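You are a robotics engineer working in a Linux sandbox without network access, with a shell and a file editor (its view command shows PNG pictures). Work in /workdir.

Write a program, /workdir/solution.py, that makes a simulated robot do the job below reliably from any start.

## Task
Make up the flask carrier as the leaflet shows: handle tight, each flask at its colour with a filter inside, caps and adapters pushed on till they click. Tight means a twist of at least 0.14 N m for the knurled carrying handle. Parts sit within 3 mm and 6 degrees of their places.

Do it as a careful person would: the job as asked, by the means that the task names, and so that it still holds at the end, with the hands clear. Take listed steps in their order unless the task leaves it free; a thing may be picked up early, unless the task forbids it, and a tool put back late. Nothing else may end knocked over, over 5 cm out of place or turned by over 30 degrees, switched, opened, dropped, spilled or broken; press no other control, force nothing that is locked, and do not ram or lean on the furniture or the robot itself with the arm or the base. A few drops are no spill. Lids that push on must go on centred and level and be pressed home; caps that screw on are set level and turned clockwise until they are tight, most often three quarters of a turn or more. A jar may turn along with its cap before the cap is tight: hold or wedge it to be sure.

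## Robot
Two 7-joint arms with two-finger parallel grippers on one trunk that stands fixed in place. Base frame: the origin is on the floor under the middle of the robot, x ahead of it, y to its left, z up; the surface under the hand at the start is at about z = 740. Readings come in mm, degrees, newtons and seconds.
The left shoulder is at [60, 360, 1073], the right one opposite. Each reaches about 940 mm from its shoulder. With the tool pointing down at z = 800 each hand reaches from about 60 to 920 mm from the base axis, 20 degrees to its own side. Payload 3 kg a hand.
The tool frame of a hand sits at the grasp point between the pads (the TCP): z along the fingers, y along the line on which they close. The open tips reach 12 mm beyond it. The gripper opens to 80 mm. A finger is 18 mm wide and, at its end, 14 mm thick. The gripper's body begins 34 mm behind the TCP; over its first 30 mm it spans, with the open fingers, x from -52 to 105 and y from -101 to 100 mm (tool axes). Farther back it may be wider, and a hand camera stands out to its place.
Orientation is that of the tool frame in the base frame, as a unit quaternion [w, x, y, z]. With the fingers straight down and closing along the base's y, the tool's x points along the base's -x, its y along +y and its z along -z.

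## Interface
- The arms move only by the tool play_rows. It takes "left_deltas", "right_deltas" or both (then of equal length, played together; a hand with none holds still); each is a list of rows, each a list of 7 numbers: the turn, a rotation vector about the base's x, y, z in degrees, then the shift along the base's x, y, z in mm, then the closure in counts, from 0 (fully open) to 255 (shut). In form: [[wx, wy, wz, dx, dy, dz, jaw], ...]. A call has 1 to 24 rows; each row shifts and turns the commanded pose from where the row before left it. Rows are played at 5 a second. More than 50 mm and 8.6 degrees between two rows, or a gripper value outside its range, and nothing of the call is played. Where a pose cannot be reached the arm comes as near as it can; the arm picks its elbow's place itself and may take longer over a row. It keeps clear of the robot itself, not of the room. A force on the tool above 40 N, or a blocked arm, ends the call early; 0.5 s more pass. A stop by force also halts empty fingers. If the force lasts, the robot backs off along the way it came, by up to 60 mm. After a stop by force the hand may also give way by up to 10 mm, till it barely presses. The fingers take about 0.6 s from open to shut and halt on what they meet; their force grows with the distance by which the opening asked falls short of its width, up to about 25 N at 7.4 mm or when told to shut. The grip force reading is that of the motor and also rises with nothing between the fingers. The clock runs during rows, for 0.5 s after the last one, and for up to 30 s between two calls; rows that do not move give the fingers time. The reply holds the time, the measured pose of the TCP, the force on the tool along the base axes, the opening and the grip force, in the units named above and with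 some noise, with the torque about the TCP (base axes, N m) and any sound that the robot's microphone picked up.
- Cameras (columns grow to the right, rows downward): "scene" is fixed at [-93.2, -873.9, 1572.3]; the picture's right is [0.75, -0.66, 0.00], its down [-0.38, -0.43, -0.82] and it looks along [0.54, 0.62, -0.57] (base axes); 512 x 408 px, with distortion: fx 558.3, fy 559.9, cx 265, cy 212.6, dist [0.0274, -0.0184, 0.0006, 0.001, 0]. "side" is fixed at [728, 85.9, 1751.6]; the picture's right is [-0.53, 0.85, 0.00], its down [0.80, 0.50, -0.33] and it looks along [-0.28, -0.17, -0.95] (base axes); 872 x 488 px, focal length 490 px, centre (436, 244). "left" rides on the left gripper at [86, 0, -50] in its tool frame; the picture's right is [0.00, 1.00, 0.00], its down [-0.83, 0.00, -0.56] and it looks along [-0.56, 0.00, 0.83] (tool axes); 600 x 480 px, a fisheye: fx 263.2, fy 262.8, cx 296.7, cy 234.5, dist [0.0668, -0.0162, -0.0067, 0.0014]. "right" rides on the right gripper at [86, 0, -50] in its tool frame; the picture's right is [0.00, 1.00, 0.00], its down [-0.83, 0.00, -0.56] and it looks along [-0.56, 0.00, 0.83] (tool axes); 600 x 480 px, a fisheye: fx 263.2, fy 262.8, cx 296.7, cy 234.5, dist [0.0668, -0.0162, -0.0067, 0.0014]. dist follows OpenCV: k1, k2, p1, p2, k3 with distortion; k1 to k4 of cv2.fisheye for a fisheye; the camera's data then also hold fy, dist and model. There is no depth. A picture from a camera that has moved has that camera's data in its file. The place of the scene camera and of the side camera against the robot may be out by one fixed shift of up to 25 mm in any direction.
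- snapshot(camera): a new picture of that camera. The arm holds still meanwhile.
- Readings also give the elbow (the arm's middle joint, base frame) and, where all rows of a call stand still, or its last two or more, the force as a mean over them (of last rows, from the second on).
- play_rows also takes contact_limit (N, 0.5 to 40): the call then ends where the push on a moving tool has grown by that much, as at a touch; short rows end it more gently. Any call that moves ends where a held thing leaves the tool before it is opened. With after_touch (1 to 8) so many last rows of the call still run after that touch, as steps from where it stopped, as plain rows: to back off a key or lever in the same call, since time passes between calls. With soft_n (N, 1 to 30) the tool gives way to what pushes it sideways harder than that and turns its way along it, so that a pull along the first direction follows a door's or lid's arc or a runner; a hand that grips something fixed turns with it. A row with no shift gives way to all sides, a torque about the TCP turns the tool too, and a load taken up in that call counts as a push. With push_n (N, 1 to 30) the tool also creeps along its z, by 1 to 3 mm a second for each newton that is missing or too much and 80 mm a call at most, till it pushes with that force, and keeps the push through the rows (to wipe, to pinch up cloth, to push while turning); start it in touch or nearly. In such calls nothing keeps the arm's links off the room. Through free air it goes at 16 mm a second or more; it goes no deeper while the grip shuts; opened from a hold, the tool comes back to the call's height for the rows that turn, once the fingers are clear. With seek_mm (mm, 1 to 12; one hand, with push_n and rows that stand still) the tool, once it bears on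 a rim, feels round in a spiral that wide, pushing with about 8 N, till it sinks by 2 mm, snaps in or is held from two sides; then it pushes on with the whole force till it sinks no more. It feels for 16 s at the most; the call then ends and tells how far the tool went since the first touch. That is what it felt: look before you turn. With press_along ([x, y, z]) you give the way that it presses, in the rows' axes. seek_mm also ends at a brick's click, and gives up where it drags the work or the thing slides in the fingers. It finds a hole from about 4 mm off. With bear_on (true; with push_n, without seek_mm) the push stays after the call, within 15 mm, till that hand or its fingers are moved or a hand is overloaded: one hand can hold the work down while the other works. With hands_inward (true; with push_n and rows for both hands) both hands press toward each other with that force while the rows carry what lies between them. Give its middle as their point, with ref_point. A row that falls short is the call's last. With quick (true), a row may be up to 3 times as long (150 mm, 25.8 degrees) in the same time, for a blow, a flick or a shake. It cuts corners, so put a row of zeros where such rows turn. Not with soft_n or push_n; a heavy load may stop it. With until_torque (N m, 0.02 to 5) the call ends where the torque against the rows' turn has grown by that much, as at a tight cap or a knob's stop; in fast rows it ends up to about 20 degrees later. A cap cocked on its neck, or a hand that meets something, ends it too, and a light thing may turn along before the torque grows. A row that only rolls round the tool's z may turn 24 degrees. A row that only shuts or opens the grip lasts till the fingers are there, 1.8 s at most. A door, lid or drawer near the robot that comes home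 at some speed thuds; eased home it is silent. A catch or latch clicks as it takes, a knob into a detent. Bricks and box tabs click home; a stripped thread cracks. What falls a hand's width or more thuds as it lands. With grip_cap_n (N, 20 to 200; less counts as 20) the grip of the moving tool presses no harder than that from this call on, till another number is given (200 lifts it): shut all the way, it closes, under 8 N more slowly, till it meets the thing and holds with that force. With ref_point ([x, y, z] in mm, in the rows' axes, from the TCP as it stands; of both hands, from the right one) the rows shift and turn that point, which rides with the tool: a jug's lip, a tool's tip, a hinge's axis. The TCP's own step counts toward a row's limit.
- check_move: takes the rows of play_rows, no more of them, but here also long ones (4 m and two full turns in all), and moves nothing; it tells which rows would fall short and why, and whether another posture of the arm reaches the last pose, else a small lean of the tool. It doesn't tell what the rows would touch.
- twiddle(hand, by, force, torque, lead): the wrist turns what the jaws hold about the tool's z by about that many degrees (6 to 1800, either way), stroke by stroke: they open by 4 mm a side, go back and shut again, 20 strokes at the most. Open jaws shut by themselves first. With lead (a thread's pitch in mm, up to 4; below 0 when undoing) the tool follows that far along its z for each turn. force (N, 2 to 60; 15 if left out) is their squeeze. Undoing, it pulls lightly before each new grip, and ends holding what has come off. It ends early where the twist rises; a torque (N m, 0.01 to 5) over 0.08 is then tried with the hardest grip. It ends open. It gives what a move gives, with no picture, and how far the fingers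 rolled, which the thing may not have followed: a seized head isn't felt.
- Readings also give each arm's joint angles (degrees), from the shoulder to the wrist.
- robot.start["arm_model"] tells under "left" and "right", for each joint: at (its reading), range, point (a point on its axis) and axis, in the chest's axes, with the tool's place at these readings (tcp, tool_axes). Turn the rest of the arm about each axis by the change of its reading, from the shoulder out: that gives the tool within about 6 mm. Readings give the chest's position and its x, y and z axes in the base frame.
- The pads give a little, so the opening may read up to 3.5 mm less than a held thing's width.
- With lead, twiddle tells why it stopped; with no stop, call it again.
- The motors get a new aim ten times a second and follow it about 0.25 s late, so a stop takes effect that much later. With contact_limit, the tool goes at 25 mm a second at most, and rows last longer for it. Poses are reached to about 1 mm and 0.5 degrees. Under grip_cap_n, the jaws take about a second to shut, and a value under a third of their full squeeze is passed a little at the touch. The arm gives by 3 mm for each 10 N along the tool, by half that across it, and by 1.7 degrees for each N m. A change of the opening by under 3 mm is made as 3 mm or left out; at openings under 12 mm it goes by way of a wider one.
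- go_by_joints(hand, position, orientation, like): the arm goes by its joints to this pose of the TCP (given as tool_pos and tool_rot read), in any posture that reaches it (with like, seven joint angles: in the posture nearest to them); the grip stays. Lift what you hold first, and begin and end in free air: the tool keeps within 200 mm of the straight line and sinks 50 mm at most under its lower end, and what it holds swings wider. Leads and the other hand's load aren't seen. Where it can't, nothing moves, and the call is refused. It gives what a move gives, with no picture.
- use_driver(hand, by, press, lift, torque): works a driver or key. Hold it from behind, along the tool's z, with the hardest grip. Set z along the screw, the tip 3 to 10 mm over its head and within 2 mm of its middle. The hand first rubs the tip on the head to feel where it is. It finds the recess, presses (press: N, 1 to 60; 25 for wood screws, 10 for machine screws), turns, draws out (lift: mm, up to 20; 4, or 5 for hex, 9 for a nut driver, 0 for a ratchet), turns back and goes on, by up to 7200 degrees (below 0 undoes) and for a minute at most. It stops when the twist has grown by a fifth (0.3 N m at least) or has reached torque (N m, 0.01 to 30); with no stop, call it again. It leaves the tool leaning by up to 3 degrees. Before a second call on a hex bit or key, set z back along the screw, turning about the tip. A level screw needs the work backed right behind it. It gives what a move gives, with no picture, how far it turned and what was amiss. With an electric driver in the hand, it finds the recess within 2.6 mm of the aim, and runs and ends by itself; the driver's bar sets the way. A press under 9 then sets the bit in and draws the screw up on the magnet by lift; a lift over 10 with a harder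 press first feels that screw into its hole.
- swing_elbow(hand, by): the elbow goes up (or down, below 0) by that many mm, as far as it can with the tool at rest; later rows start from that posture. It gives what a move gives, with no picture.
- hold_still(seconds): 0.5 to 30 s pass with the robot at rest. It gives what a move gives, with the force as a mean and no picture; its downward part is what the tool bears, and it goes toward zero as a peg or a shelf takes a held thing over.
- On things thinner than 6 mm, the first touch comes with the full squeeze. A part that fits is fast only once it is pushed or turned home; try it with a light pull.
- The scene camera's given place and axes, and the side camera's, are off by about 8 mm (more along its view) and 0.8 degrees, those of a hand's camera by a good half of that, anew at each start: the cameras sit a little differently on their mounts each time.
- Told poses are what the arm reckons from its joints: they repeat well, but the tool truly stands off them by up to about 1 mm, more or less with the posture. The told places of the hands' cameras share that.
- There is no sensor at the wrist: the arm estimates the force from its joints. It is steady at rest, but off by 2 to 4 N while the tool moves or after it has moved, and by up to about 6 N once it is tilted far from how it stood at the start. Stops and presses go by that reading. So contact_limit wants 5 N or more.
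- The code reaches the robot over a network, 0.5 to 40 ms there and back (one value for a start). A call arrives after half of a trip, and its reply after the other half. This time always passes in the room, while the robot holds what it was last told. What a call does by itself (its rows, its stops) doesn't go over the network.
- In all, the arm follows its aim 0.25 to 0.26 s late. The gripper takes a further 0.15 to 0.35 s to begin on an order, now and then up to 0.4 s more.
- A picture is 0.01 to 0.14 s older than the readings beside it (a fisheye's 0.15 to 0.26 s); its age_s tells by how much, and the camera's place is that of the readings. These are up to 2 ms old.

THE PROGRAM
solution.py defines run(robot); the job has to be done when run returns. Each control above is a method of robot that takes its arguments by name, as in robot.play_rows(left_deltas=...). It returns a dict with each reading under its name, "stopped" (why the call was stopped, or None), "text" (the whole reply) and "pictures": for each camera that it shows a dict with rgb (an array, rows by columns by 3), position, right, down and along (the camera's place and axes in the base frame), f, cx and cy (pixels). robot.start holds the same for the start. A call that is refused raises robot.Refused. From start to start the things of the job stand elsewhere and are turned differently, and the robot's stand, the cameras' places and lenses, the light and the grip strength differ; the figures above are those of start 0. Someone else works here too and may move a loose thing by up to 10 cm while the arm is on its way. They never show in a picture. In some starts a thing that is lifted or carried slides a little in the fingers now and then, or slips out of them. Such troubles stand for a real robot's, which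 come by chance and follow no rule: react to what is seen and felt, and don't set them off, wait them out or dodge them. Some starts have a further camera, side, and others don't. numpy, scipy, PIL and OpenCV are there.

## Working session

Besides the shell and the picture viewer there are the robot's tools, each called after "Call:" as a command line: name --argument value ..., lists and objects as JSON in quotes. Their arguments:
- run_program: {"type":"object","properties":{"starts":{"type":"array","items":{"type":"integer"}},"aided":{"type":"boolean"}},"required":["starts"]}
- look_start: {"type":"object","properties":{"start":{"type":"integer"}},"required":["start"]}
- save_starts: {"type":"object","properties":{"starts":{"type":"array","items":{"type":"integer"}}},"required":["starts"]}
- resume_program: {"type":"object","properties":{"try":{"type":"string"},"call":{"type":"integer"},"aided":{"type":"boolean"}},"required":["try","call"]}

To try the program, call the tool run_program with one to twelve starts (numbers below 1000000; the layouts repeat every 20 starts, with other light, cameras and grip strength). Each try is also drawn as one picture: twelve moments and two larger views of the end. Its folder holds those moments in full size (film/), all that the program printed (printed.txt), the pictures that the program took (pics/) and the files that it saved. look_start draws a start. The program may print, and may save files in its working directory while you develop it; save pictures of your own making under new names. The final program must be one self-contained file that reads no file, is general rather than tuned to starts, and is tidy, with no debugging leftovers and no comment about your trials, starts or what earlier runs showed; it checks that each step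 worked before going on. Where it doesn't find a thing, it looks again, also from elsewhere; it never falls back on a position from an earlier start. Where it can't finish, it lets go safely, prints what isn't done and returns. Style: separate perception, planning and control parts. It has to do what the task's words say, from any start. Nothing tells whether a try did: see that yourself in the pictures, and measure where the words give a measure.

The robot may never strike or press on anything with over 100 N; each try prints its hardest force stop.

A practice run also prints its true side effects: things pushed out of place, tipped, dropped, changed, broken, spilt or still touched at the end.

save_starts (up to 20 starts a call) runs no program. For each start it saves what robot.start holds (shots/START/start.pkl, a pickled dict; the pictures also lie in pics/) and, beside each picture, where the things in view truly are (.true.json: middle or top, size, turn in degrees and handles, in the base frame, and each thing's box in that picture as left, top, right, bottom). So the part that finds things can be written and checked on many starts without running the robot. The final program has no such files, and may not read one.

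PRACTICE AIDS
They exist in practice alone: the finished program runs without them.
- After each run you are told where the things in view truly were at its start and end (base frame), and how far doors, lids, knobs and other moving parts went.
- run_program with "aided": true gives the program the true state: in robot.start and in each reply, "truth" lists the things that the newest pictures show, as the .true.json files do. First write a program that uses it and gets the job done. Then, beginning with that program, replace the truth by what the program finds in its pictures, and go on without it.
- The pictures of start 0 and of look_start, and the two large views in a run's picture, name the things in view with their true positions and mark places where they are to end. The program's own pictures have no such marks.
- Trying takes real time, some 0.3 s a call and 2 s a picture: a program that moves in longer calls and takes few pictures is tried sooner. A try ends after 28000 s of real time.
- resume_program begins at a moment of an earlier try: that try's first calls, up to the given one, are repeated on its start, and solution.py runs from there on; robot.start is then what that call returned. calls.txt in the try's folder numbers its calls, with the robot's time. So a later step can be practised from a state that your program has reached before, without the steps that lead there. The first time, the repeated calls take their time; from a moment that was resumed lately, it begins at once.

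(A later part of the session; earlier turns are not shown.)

```bash
cd /workdir; cat src/e_planning.py
```

```text
# ======================================================================================
# Planning
# ======================================================================================

STEPS = ([(HANDLE_KIND, None)] + [(FLASK_KINDS[colour], colour) for colour in COLOURS]
         + [(kind, colour) for kind in (FILTER_KIND, CAP_KIND, ADAPTER_KIND) for colour in COLOURS])
SIDES = {"left": 1.0, "right": -1.0}
PARKED = {side: pose((400, 520 * sign, 1080), DOWN) for side, sign in SIDES.items()}
STANDOFF = 60.0  # a grasp is looked at from this far back along the tool
AT_EASE, AT_A_STRETCH, AT_A_PINCH = 6.0, 0.0, -3.0  # the least margins of reach, for ever fewer other ways


class Reach:
    """How far an arm's joints stay from their ends at a tool pose, in the best posture with the elbow up."""

    def __init__(self, model, chest):
        points, axes, tcp = np.array(model["point"]), np.array(model["axis"]), np.array(model["tcp"])
        tool_z, forearm = unit(tcp - points[6]), points[4] - points[3]
        self.shoulder = points[1] + chest
        self.upper, self.fore = np.linalg.norm(points[3] - points[1]), np.linalg.norm(forearm)
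        self.kink = np.radians(angle_between(forearm, axes[4] * np.sign(axes[4] @ forearm)))
        self.length, self.offset = (tcp - points[5]) @ tool_z, np.linalg.norm(np.cross(tcp - points[5], tool_z))
        low, high = model["range"][6]
        rolls = np.tile(np.linspace(low, high, 42), 2)[:, None]  # each roll of the hand leaves two postures
        self.branch = np.repeat([-1, 1], 42)[:, None]
        self.rolls, self.roll_margin = np.radians(rolls) * np.sign(axes[6] @ tool_z), np.minimum(rolls - low, high - rolls)

    def solve(self, tools):
        """For poses of the tool: the margin in degrees (below 0 is out of reach), the wrist, its axis and the elbow."""
        def dot(a, b):
            return np.sum(a * b, axis=-1, keepdims=True)
        x, y, z, tcp = (tools[:, None, :3, column] for column in range(4))
        out = np.sin(self.rolls) * y - np.cos(self.rolls) * x
        wrist = tcp - self.length * z - self.offset * out
        span = np.linalg.norm(wrist - self.shoulder, axis=-1, keepdims=True)
        along = (wrist - self.shoulder) / span
        dip = np.arccos(np.clip((span ** 2 + self.fore ** 2 - self.upper ** 2) / (2 * span * self.fore), -1, 1))
        share = np.cos(dip + self.kink) / np.hypot(dot(z, along), dot(out, along))
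        bend = np.arctan2(dot(out, along), dot(z, along)) + self.branch * np.arccos(np.clip(share, -1, 1))
        forearm = np.cos(bend) * z + np.sin(bend) * out
        bulge = unit(dot(forearm, along) * along - forearm)
        swivel = angle_between(bulge, Z - along[..., 2:] * along)[..., None]
        wring = angle_between(np.cross(out, z), np.cross(bulge, along))[..., None]
        margins = np.min(np.broadcast_arrays(
            self.roll_margin - swivel / 2, 95 - np.abs(wrap(np.degrees(bend), 62) - 62), 135 - wring, 70 - 1.5 * swivel,
            np.where(np.abs(share) > 1.02, -90, 90),
            (self.upper + self.fore - 12 - span) / 2 - swivel / 4, (span - 230) / 2 - swivel / 4), axis=0)[..., 0]
        best = np.arange(len(tools)), np.argmax(np.minimum(margins, 40) - swivel[..., 0] / 10, axis=1)
        elbow = wrist - self.fore * (along * np.cos(dip) - bulge * np.sin(dip))
        return margins[best], wrist[best], np.cross(out, z)[best], elbow[best]

    def margin(self, *tools):
        return self.solve(np.array(tools))[0].min()

    def balls(self, tool):
        """Middles of balls of 65 mm radius: two across the wrist, and more along the forearm, which joins it from one side."""
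        _, wrist, axis, elbow = (found[0] for found in self.solve(tool[None]))
        return np.linspace([wrist - 12 * axis, wrist + 78 * axis], [elbow, elbow], 5).reshape(-1, 3)[:-1]


def corners_of(boxes, grow=0.0):
    return np.array([[box.low - grow, box.high + grow] for box in boxes])


HAND_BULK = corners_of(HAND_BODY + [HAND_CAMERA], 2.0)
HAND_SKIN = np.vstack([box.skin(12.0) for box in HAND_BODY + [HAND_CAMERA]])


def hand_boxes(opening, swept=0.0):
    """The hand's boxes as pairs of corners; swept covers its way back along the tool too."""
    boxes = np.vstack([corners_of(fingers(opening)), HAND_BULK])
    boxes[:, 0, 2] -= swept
    return boxes


def hand_skin(tool, opening):
    return apply(tool, np.vstack([HAND_SKIN] + [box.skin(4.0) for box in fingers(opening)]))


def lowest_point(boxes, T):
    return T[2, 3] + (boxes * T[2, :3]).min(axis=1).sum(axis=1).min()


def gap(boxes, T, cloud, bench=True):
    """The least distance (at most 30) from boxes at a pose to a cloud of points and to the bench."""
    local, least = (cloud - T[:3, 3]) @ T[:3, :3], 30.0
    local = local[((local > boxes[:, 0].min(axis=0) - least) & (local < boxes[:, 1].max(axis=0) + least)).all(axis=1)]
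    if len(local):
        outside = np.maximum(boxes[:, 0, None] - local, local - boxes[:, 1, None])
        least = min(least, (np.linalg.norm(np.maximum(outside, 0), axis=2) + np.minimum(outside.max(axis=2), 0)).min())
    return min(least, lowest_point(boxes, T) - TABLE_Z) if bench else least


def sight_gap(eye, target, cloud):
    """How near the points of a cloud come to the line of sight, short of the target's own surroundings."""
    way, length = unit(target - eye), np.linalg.norm(target - eye)
    offsets = cloud[np.linalg.norm(cloud - target, axis=1) > 35] - eye
    return np.linalg.norm(offsets - np.clip(offsets @ way, 0, length - 35)[:, None] * way, axis=1).min(initial=np.inf)


def backed(tool, distance):
    return shifted(tool, -distance * tool[:3, 2])


def between(start, end, count, laps=0):
    """Poses from start to end: the lean of the tool and its turn round the vertical change evenly."""
    def split(T):
        lean = swing(-Z, T[:3, 2])
        return rotation_vector(lean), heading((lean.T @ T[:3, :3] @ DOWN)[:, 0])
    (lean0, yaw0), (lean1, yaw1) = split(start), split(end)
    yaw = wrap(yaw1 - yaw0)
    yaw -= 360 * laps * np.sign(yaw)
    return [pose(start[:3, 3] + part * (end[:3, 3] - start[:3, 3]),
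                 turn(lean0 + part * (lean1 - lean0), 1.0) @ turn(Z, yaw0 + part * yaw) @ DOWN)
            for part in np.linspace(0, 1, count + 1)[1:]]


@dataclass
class Grasp:
    side: str
    grip: Grip
    tool: np.ndarray  # the tool's pose in the base frame
    opening: float
    cost: float


# The costs of the detours that may follow a grasp.
HANDING_COST, MOVING_COST, HANDING_TWICE_COST, SLIDING_COST, VAGUE_COST = 10.0, 24.0, 30.0, 34.0, 70.0
AGAIN_COST = 15.0  # of a further detour, for each time that the part has been laid down
HEMMED_IN_COST = 50.0  # a grasp that costs more is made easier, if it can be, by laying a neighbour aside
NOWHERE = {side: {} for side in SIDES}  # in place of the seating grips, for a part that is only to be laid aside


class Planner:
    """Chooses grasps, viewpoints and ways that the arms reach and that keep clear of the things."""

    def __init__(self, scene, arms):
        self.scene, self.arms = scene, arms
        self.shunned = []  # tool poses at which a grasp has failed, or that an arm did not get to

    def distrust(self, *tools):
        """The cost of trying poses like those that have failed."""
        return 8.0 * sum(close(tool, failed, 80, 18) for tool in tools for failed in self.shunned) ** 1.5

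    def cloud(self, *without):
        return np.vstack([np.empty((0, 3))] + [thing.skin for thing in self.scene.things(*without)])

    def other_arm(self, side):
        """Points on the other arm's hand and forearm."""
        arm = self.arms[other(side)]
        ball = 65 * unit(Box((-1, 1), (-1, 1), (-1, 1)).skin(0.6))
        return np.vstack([hand_skin(arm.pose, arm.opening)] + [middle + ball for middle in arm.reach.balls(arm.pose)])

    def arm_room(self, side, tool, cloud):
        """The least distances from a forearm to a cloud and to the bench: with the elbow up, and swung round the tool."""
        def clearance(balls):
            high = cloud[cloud[:, 2] > balls[:, 2].min() - 100]
            return min(np.linalg.norm(high - balls[:, None], axis=2).min(initial=np.inf), balls[:, 2].min() - TABLE_Z) - 65
        forearm = self.arms[side].reach.balls(tool)
        swung = np.vstack([apply(tool @ pose(R=turn(Z, angle)) @ inverse(tool), forearm[:2]) for angle in (-40, 40)])
        return clearance(forearm), clearance(swung)

    def room(self, side, tool, boxes, cloud):
        """The least distance from a hand and its forearm to a cloud and to the bench.

        The arm picks its own posture, so it counts as a tight fit if the wrist would touch when swung.
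        """
        elbow_up, swung = self.arm_room(side, tool, cloud)
        return min(gap(boxes, tool, cloud), elbow_up, max(swung, 1.5))

    def _ranked(self, side, tools, costs, judge, present=None, least=AT_EASE, most=np.inf):
        """Those of some tool poses that are in reach by the least margin and that the judge lets pass, the cheapest first.

        The judge gets a pose's index and gives None, or a further cost with a finding. Yields the whole cost and that
        finding, as long as it is below the most. Turning away from the present pose, or else from facing ahead, costs too.
        """
        reach, tools = self.arms[side].reach, np.array(tools).reshape(-1, 4, 4)
        leans = angle_between(tools[:, :3, 2], -Z)
        from_other_hand = np.linalg.norm((tools - PARKED[other(side)])[:, :2, 3], axis=1)
        chosen, queue = np.flatnonzero((leans < 65) & (from_other_hand > 230)), []
        if len(chosen):
            margins = np.minimum(reach.solve(tools[chosen])[0], reach.solve(pose(70 * Z) @ tools[chosen])[0])
            for i, margin in zip(chosen[margins > least], margins[margins > least]):
                ahead = turn(Z, heading(tools[i, :3, 3] - reach.shoulder)) @ DOWN if present is None else present[:3, :3]
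                turned = np.degrees(np.arccos(np.clip((np.sum(tools[i, :3, :3] * ahead) - 1) / 2, -1, 1)))
                cost = costs[i] + (leans[i] / 30) ** 2 + max(0, 35 - margin) / 8 + max(0, 14 - margin)
                cost += turned / (90 if present is None else 25)
                heapq.heappush(queue, (cost, i, None))
        while queue and queue[0][0] < most:
            cost, i, verdict = heapq.heappop(queue)
            if verdict:
                yield cost, verdict[1]
            elif verdict := judge(i):
                heapq.heappush(queue, (cost + verdict[0] + self.distrust(tools[i]), i, verdict))

    def grasps(self, side, thing, grips, present=None, least=AT_EASE, most=np.inf):
        """The grasps on a part as it lies, the best first. Grips is a dict of the grips to try with a cost for each."""
        own, cloud = thing.skin, self.cloud(thing)
        cloud = cloud[np.linalg.norm(cloud - thing.middle, axis=1) < 450]
        near = cloud[np.linalg.norm(cloud - thing.middle, axis=1) < 130]
        options = [(grip, tool) for grip in grips for tool in grip.tools(thing.pose)]

        def judge(i):
            grip, tool = options[i]
            shut, verdicts = corners_of(fingers(grip.width + 1)), []
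            if gap(shut, tool, near) < 0.5 or gap(shut, tool, own, False) < -1.8 or gap(HAND_BULK, tool, cloud[::5]) < -0.5:
                return None
            lifted = min(gap(hand_boxes(grip.width), shifted(tool, rise * Z), cloud) for rise in (15, 35, 60))
            for play in grip.plays:
                boxes = hand_boxes(grip.width + play, STANDOFF)
                room = min(lifted, self.room(side, backed(tool, 4.0), boxes, cloud))
                if room > -0.5 and gap(boxes, tool, cloud) > -0.5 and gap(boxes, tool, own, False) > 0.5:
                    verdicts.append((60 / (room + 1.5) ** 2 + (grip.plays[0] - play) / 4, (grip, tool, grip.width + play)))
                    if room > 4:
                        break
            if not verdicts:
                return None
            cost, finding = min(verdicts, key=lambda verdict: verdict[0])
            return cost + max(0.0, -self.arm_room(side, tool, cloud)[1]) / 2, finding

        costs = [grip.cost + grips[grip] for grip, _ in options]
        for cost, finding in self._ranked(side, [tool for _, tool in options], costs, judge, present, least, most):
            yield Grasp(side, *finding, cost)

    def seating(self, side, kind, colour, held, width, present=None, least=AT_A_PINCH):
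        """The cost and the best tool pose at which a part held like this (its pose in the tool frame) is seated.

        A round part keeps the heading that it has at the present pose of the tool, if that is given.
        """
        cloud, goal = self.cloud(*self.scene.stack(colour)), self.scene.goal(kind, colour)
        spins = [0.0] if kind is ADAPTER_KIND else np.arange(0.0, 360, 15)
        if present is not None and kind is not ADAPTER_KIND:
            now = present @ held
            spins = [heading((swing(now[:3, 2], Z) @ now[:3, :3])[:, 0]) - heading(goal[:3, 0])]
        tools = [goal @ pose(R=turn(Z, spin)) @ inverse(held) for spin in spins]

        def judge(i):
            room = min([self.room(side, tools[i], hand_boxes(width + 9, STANDOFF), cloud)]
                       + [gap(hand_boxes(width), shifted(tools[i], rise * Z), cloud) for rise in (15, 35, 60)])
            sight = sight_gap(apply(tools[i], HAND_CAMERA_AT) + (kind.entry + 12) * Z, goal[:3, 3] + kind.entry * Z, cloud)
            return (10 / room + max(0, 30 - sight) / 6, tools[i]) if room > 1 else None

        return next(self._ranked(side, tools, np.zeros(len(tools)), judge, present, least), None)

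    def seatable(self, kind, colour):
        """For each hand, the grips with which it can seat a part, with the costs of that."""
        for least in (AT_EASE, AT_A_STRETCH, AT_A_PINCH):
            found = {side: {grip: seating[0] for grip in kind.seating_grips
                            if (seating := self.seating(side, kind, colour, inverse(grip.tools()[0]), grip.width, None, least))}
                     for side in SIDES}
            if any(found.values()):
                break
        return found

    def retaking(self, thing, colour, sides=tuple(SIDES), present=None):
        """The best grasp on a part in its place with which it can be set straight there, or None."""
        def straightens(grasp):
            return self.seating(grasp.side, thing.kind, colour, inverse(grasp.tool) @ thing.pose, grasp.grip.width, grasp.tool)
        seatable = self.seatable(thing.kind, colour)
        grasps = [next(filter(straightens, self.grasps(side, thing, seatable[side], present, AT_A_PINCH)), None)
                  for side in sides]
        return min(filter(None, grasps), key=lambda grasp: grasp.cost, default=None)

    def plan(self, thing, seatable, sides=tuple(SIDES), present=None, final=False):
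        """The grasp that best brings a loose part on toward its place, or None.

        The part may go there straight or by way of the other hand. Unless final, it may also be laid in the open to be
< truncated lines 268-309 >
...         if works is None or works(grasp) is not None:
                    grasp.cost += detour
                    best, most = grasp, grasp.cost
                    break
        return best

    def urgency(self, thing):
        """How much it is worth to take a part now: an adapter that lies by the carrier gets hemmed in by those put on."""
        if thing.kind is not ADAPTER_KIND or thing.in_hole:
            return 0.0
        return np.clip((300 - min(self.scene.from_well(thing, colour) for colour in COLOURS)) / 4, 0, 45)

    def order(self):
        """The steps in their order. The adapters begin at the end of the carrier that is farther from those lying loose."""
        def distance(kind, colour):
            return sum(self.scene.from_well(thing, colour) for thing in self.scene.loose_of(kind))
        earlier, adapters = STEPS[:-len(COLOURS)], STEPS[-len(COLOURS):]
        return earlier + max(adapters, adapters[::-1], key=lambda steps: distance(*steps[0]))

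    def making_room(self, thing, seatable, most):
        """A loose neighbour without which a part's grasp costs no more than the most, and a grasp to lay it aside; or None.

        Of those that help alike, it is the nearest.
        """
        def distance(neighbour):
            return np.linalg.norm(neighbour.middle - thing.middle)

        def cost_without(neighbour):
            self.scene.loose.remove(neighbour)
            grasp = self.plan(thing, seatable)
            self.scene.loose.append(neighbour)
            return grasp.cost if grasp else np.inf

        near = [neighbour for neighbour in self.scene.loose
                if neighbour.kind is not thing.kind and neighbour.moves < 2 and distance(neighbour) < 170]
        costs = {neighbour: cost_without(neighbour) for neighbour in sorted(near, key=distance)[:5]}
        for neighbour in sorted(costs, key=costs.get):
            if costs[neighbour] <= most and (grasp := self.plan(neighbour, NOWHERE)):
                return neighbour, grasp
        return None

    def handing(self, side, thing, held, grip, new_grips):
        """The giving hand's pose and the other hand's grasp for a hand-over to one of some grips (with costs), or None."""
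        taker, options, cloud = other(side), [], self.cloud(thing)
        giver = inverse(held)  # all is first worked out in the part's frame
        giver_skin = np.vstack([hand_skin(backed(giver, back), grip.width + 10) for back in (0, 25)])
        for new_grip in sorted(new_grips, key=lambda new: new.cost + new_grips[new])[:8]:
            for tool in new_grip.tools():
                room = gap(hand_boxes(new_grip.width + 14, STANDOFF), tool, giver_skin, False)
                if room > 2.5 and angle_between(tool[:3, 2], giver[:3, 2]) > 55:
                    options += [(new_grip.cost + new_grips[new_grip] + 10 / room + cost, new_grip, T @ giver, T @ tool)
                                for cost, T in self._meetings(side, giver, tool)]
        for cost, new_grip, giving, taking in sorted(options, key=lambda option: option[0] + self.distrust(*option[2:]))[:40]:
            apart = np.linalg.norm(self.arms[side].reach.balls(giving)[:, None] - self.arms[taker].reach.balls(taking), axis=2)
            if apart.min() > 170 and min(gap(hand_boxes(40), T, cloud) for T in (giving, taking)) > 20:
                return giving, Grasp(taker, new_grip, taking, new_grip.width + 14, cost)
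        return None

    def _meetings(self, side, giver, taker):
        """Poses of the part over the bench, with their costs, at which both hands reach it, each from its own side."""
        place = np.array([max(500.0, self.scene.bench()[0, 0] + 70), 0.0, 1020.0])
        inward = unit(SIDES[side] * (taker[:3, 2] - giver[:3, 2]))
        onward = unit(taker[:3, 2] + giver[:3, 2] + 0.01 * giver[:3, 0])
        onward = unit(onward - onward @ inward * inward)
        own = np.column_stack([np.cross(onward, inward), inward, -onward])
        turns = [turn(Z, yaw) @ turn(Y, -pitch) @ own.T for yaw in (-30, 0, 30) for pitch in (-40, -20, 0, 20, 40)]
        poses = np.array([pose(place - R @ taker[:3, 3], R) for R in turns])
        margins = np.minimum(self.arms[side].reach.solve(poses @ giver)[0], self.arms[other(side)].reach.solve(poses @ taker)[0])
        return [(max(0, 50 - margin) / 6, T) for margin, T in zip(margins, poses) if margin > 10]

    def open_places(self, cloud):
        """Points, well apart, on free stretches of the bench among the fixtures and on the tray, with how free they are."""
        scene = self.scene
        places = scene.resting_places(scene.bench() + ((50, 0), (-70, 0)), 10.0)
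        free = np.zeros(len(places))
        for level in (TABLE_Z, TABLE_Z + SHEET):
            here = places[:, 2] == level
            others = np.vstack([places[~here], cloud[cloud[:, 2] > level + 1]] + [thing.skin for thing in [scene.mat] if thing])
            free[here] = np.minimum(cKDTree(others[:, :2]).query(places[here, :2])[0], 80)
        kept = []
        for i in np.argsort(-free):
            if free[i] > 35 and all(np.linalg.norm(places[i] - places[j]) > 70 for j in kept):
                kept.append(i)
        return places[kept], free[kept]

    def setting_down(self, side, thing, held, grip, seatable, anyhow=False):
        """The tool pose at which a held part lies in the open, so that it can go on from there to its seat, or None.

        With anyhow it is stood there just as it hangs, even if it will topple.
        """
        cloud, rest, options, costs = self.cloud(thing), DOWN @ held[:3, :3], [], []
        if not anyhow and thing.kind.rests[0] is UPRIGHT and abs(rest[2, 2]) > 0.6:
            rest = swing(rest[:, 2] * np.sign(rest[2, 2]), Z) @ rest
        elif not anyhow:
            rest = toppled(thing.shape, pose(R=rest), lambda points: 0.0)[:3, :3]
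        boxes, (places, frees) = hand_boxes(grip.width + 18), self.open_places(cloud)
        shoulders = np.array([arm.reach.shoulder for arm in self.arms.values()])
        for (spot, place), R in itertools.product(enumerate(places), yaws(45)):
            T = resting_on(thing.shape, R @ rest, place)
            drop = 1 + max(0.0, place[2] - lowest_point(boxes, T @ inverse(held)))
            if drop < 12:
                options.append((spot, T, shifted(T @ inverse(held), drop * Z)))
                costs.append((80 - frees[spot]) / 10 + np.linalg.norm(shoulders - place, axis=1).max() / 100 + drop)
        tries = np.zeros(len(places))

        def judge(i):
            spot, T, tool = options[i]
            laid = Thing(thing.shape, T, thing.kind)
            around = cloud[cloud[:, 2] > laid.skin[:, 2].min()]
            if tries[spot] > 2 or tries.sum() > 20 or np.linalg.norm(laid.skin - thing.skin, axis=1).max() < 20:
                return None
            if len(around) and cKDTree(laid.skin).query(around, distance_upper_bound=10)[0].min() < 10:
                return None
            if self.room(side, backed(tool, 5.0), hand_boxes(grip.width + 18, STANDOFF), around) < 4:
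                return None
            tries[spot] += 1
            if seatable is NOWHERE:
                return 0.0, tool
            onward = self.plan(laid, seatable, final=True)
            return onward and (onward.cost / 3, tool)

        best = next(self._ranked(side, [tool for *_, tool in options], costs, judge), None)

    def slides(self, side, thing, tool):
        """Yields the ways along which a part that is pressed at this tool pose can be slid, the easiest first.

        Each has its cost, the room round the part at its end, and its level steps.
        """
        scene, cloud, skin, boxes = self.scene, self.cloud(thing), thing.skin[::3], hand_boxes(1.0)
        cloud = cloud[np.linalg.norm(cloud - thing.middle, axis=1) < 500]
        tree, tall = cKDTree(cloud[cloud[:, 2] > skin[:, 2].min() + 1]), cloud[cloud[:, 2] > TABLE_Z + SHEET + 1]

        def buried(shift):
            return sum(other.holds(skin + shift + 2.5 * Z).sum() for other in scene.things(thing)
                       if np.linalg.norm(other.middle - thing.middle - shift) < other.shape.reach + thing.shape.reach)

        def room(shift):
            return min(gap(boxes, shifted(tool, shift - sunk * Z), tall, False) for sunk in (0, SHEET))

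        def passable(shift):
            return (scene.overhang(skin + shift) <= overhang and self.arms[side].reach.margin(shifted(tool, shift)) > -1
                    and room(shift) > least_room and buried(shift) <= most_buried)

        least_room, most_buried, overhang = min(4.0, room(0 * Z) - 0.5), buried(0 * Z), scene.overhang(skin)
        queue, seen = [(0.0, (0, 0), np.empty((0, 3)))], {(0, 0)}
        while queue:
            cost, cell, steps = heapq.heappop(queue)
            free = tree.query(skin + steps.sum(axis=0))[0].min()
            yield cost, free, steps
            for step in itertools.product((-1, 0, 1), repeat=2):
                onward, way = tuple(np.add(cell, step)), np.vstack([steps, (8.0 * step[0], 8.0 * step[1], 0)])
                if onward not in seen and np.hypot(*onward) < 30:
                    seen.add(onward)
                    if passable(way.sum(axis=0)):
                        heapq.heappush(queue, (cost + np.linalg.norm(way[-1]) * (1 + 12 / (free + 2)), onward, way))

    def sliding(self, side, thing, tool):
        """The level steps that slide a pressed part to where it can be gripped, or None."""
        tried = [0 * Z]
        for cost, free, steps in self.slides(side, thing, tool):
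            if free > max(12, 42 - cost / 15) and np.linalg.norm(tried - steps.sum(axis=0), axis=1).min() > 24:
                tried.append(steps.sum(axis=0))
                if self.lies_open(thing, tried[-1]):
                    return steps
                if len(tried) > 12:
                    break
        return None

    def loosening(self, side, thing, tool, least_gain=3.0):
        """The level steps that slide a pressed part out of its corner and to the most room, or None if they gain too little."""
        def gain(way):
            cost, free, steps = way
            return free - ways[0][1] + min(np.linalg.norm(steps.sum(axis=0)), 90) / 4 - cost / 100
        ways = list(itertools.islice(self.slides(side, thing, tool), 300))
        best = max(ways, key=gain)
        return best[2] if gain(best) > least_gain else None

    def lies_open(self, thing, shift):
        """Whether there would be ample room to grip a part after a level shift."""
        before, grips = thing.pose, dict.fromkeys(thing.kind.grips, 0.0)
        thing.pose = toppled(thing.shape, shifted(before, shift), self.scene.surface) if shift.any() else before
        found = any(next(self.grasps(side, thing, grips, most=9.0), None) for side in SIDES)
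        thing.pose = before
        return found

    def viewpoint(self, side, target, distance, yaw, slant, lowest=0.0):
        """A tool pose from which the camera looks at a target about as asked, with a clear sight if it can be; or None."""
        cloud, arm = np.vstack([self.cloud(), self.other_arm(side)]), self.arms[side]
        tall = cloud[cloud[:, 2] > target[2] + 60]
        for clear, further, veer in itertools.product((22, 0), (0, 25, 50, 90, 140), (0, 25, -25, 50, -50)):
            R = turn(Z, yaw + veer) @ turn(Y, max(0.0, 22 - slant)) @ DOWN
            eye = target + (distance + further) * turn(Z, yaw + veer) @ turn(Y, -slant) @ Z
            tool = pose(eye - R @ HAND_CAMERA_AT, R)
            if (tool[2, 3] >= lowest and sight_gap(eye, target, tall) >= clear and arm.reach.margin(tool) > 8
                    and self.room(side, tool, self._load(side), cloud) > 15):
                return tool
        return None

    def _load(self, side):
        """The boxes of a hand as it is now, with what it holds."""
        arm = self.arms[side]
        if arm.part is None:
            return hand_boxes(80.0)
        skins = [apply(arm.held, solid.skin(4.0)) for solid in arm.part.shape.solids]
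        return np.vstack([hand_boxes(arm.opening), [[skin.min(axis=0), skin.max(axis=0)] for skin in skins]])

    @staticmethod
    def _from_under(tool, boxes, cloud):
        """The pose beside a given one from which the way up is clear: the same, unless something hangs over it."""
        best, most, need = tool, -np.inf, min(9.0, gap(boxes, tool, cloud, False) - 1)
        rises = np.arange(12, cloud[:, 2].max() - lowest_point(boxes, tool), 12)
        for aside in [0 * Z, *(length * way for length in (20, 45, 80) for way in spokes(Z, 1.0, 1.0))]:
            way = [*np.linspace(0.2 * aside, aside, 5), *(aside + rise * Z for rise in rises)]
            room = min(gap(boxes, shifted(tool, shift), cloud, False) for shift in way)
            if room > most + 1 or room > need:
                best, most = shifted(tool, aside), room
            if room > need:
                break
        return best

    def routes(self, side, end, opening=None):
        """Clear ways, the hand turning one way round and then the other.

        Each has legs of poses: straight there, or aside, up, across, down and aside again. A long way passes over the
        height of all loose things, since they may have been moved.
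        """
        arm = self.arms[side]
        start, things = arm.pose, self.cloud(arm.part)
        cloud = np.vstack([things, self.other_arm(side)])
        boxes = self._load(side) if arm.part or opening is None else np.vstack([hand_boxes(opening), hand_boxes(arm.opening)])
        ends = min(self.room(side, T, boxes, cloud) for T in (start, end))
        feet = [self._from_under(T, boxes, things) if len(things) else T for T in (start, end)]
        top, far = max(start[2, 3], end[2, 3]), np.linalg.norm((end - start)[:2, 3]) > 100
        floor = max((thing.skin[:, 2].max() for thing in self.scene.loose), default=TABLE_Z) if far else TABLE_Z
        for laps in sorted((0, 1), key=lambda laps: -min(arm.reach.margin(*between(start, end, 24, laps)), 3.0)):
            for height in [None] + list(np.arange(top, max(top, 1130) + 1, 20)):
                over = [start, end] if height is None else [shifted(T, (height - T[2, 3]) * Z) for T in feet]
                count = 2 + int(np.linalg.norm(over[1][:3, 3] - over[0][:3, 3]) / 20
                                + np.linalg.norm(rotation_vector(end[:3, :3] @ start[:3, :3].T)) / 8) + 24 * laps
                across = between(*over, count, laps)
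                need = min(14.0, ends - 1) if height is None and count < 5 else 14.0
                if all(min(lowest_point(boxes, T) - floor, self.room(side, T, boxes, cloud)) > need for T in across[:-1]):
                    yield [across] if height is None else [[feet[0]], [over[0]], across, [feet[1]], [end]]
                    break


def other(side):
    return "left" if side == "right" else "right"
```

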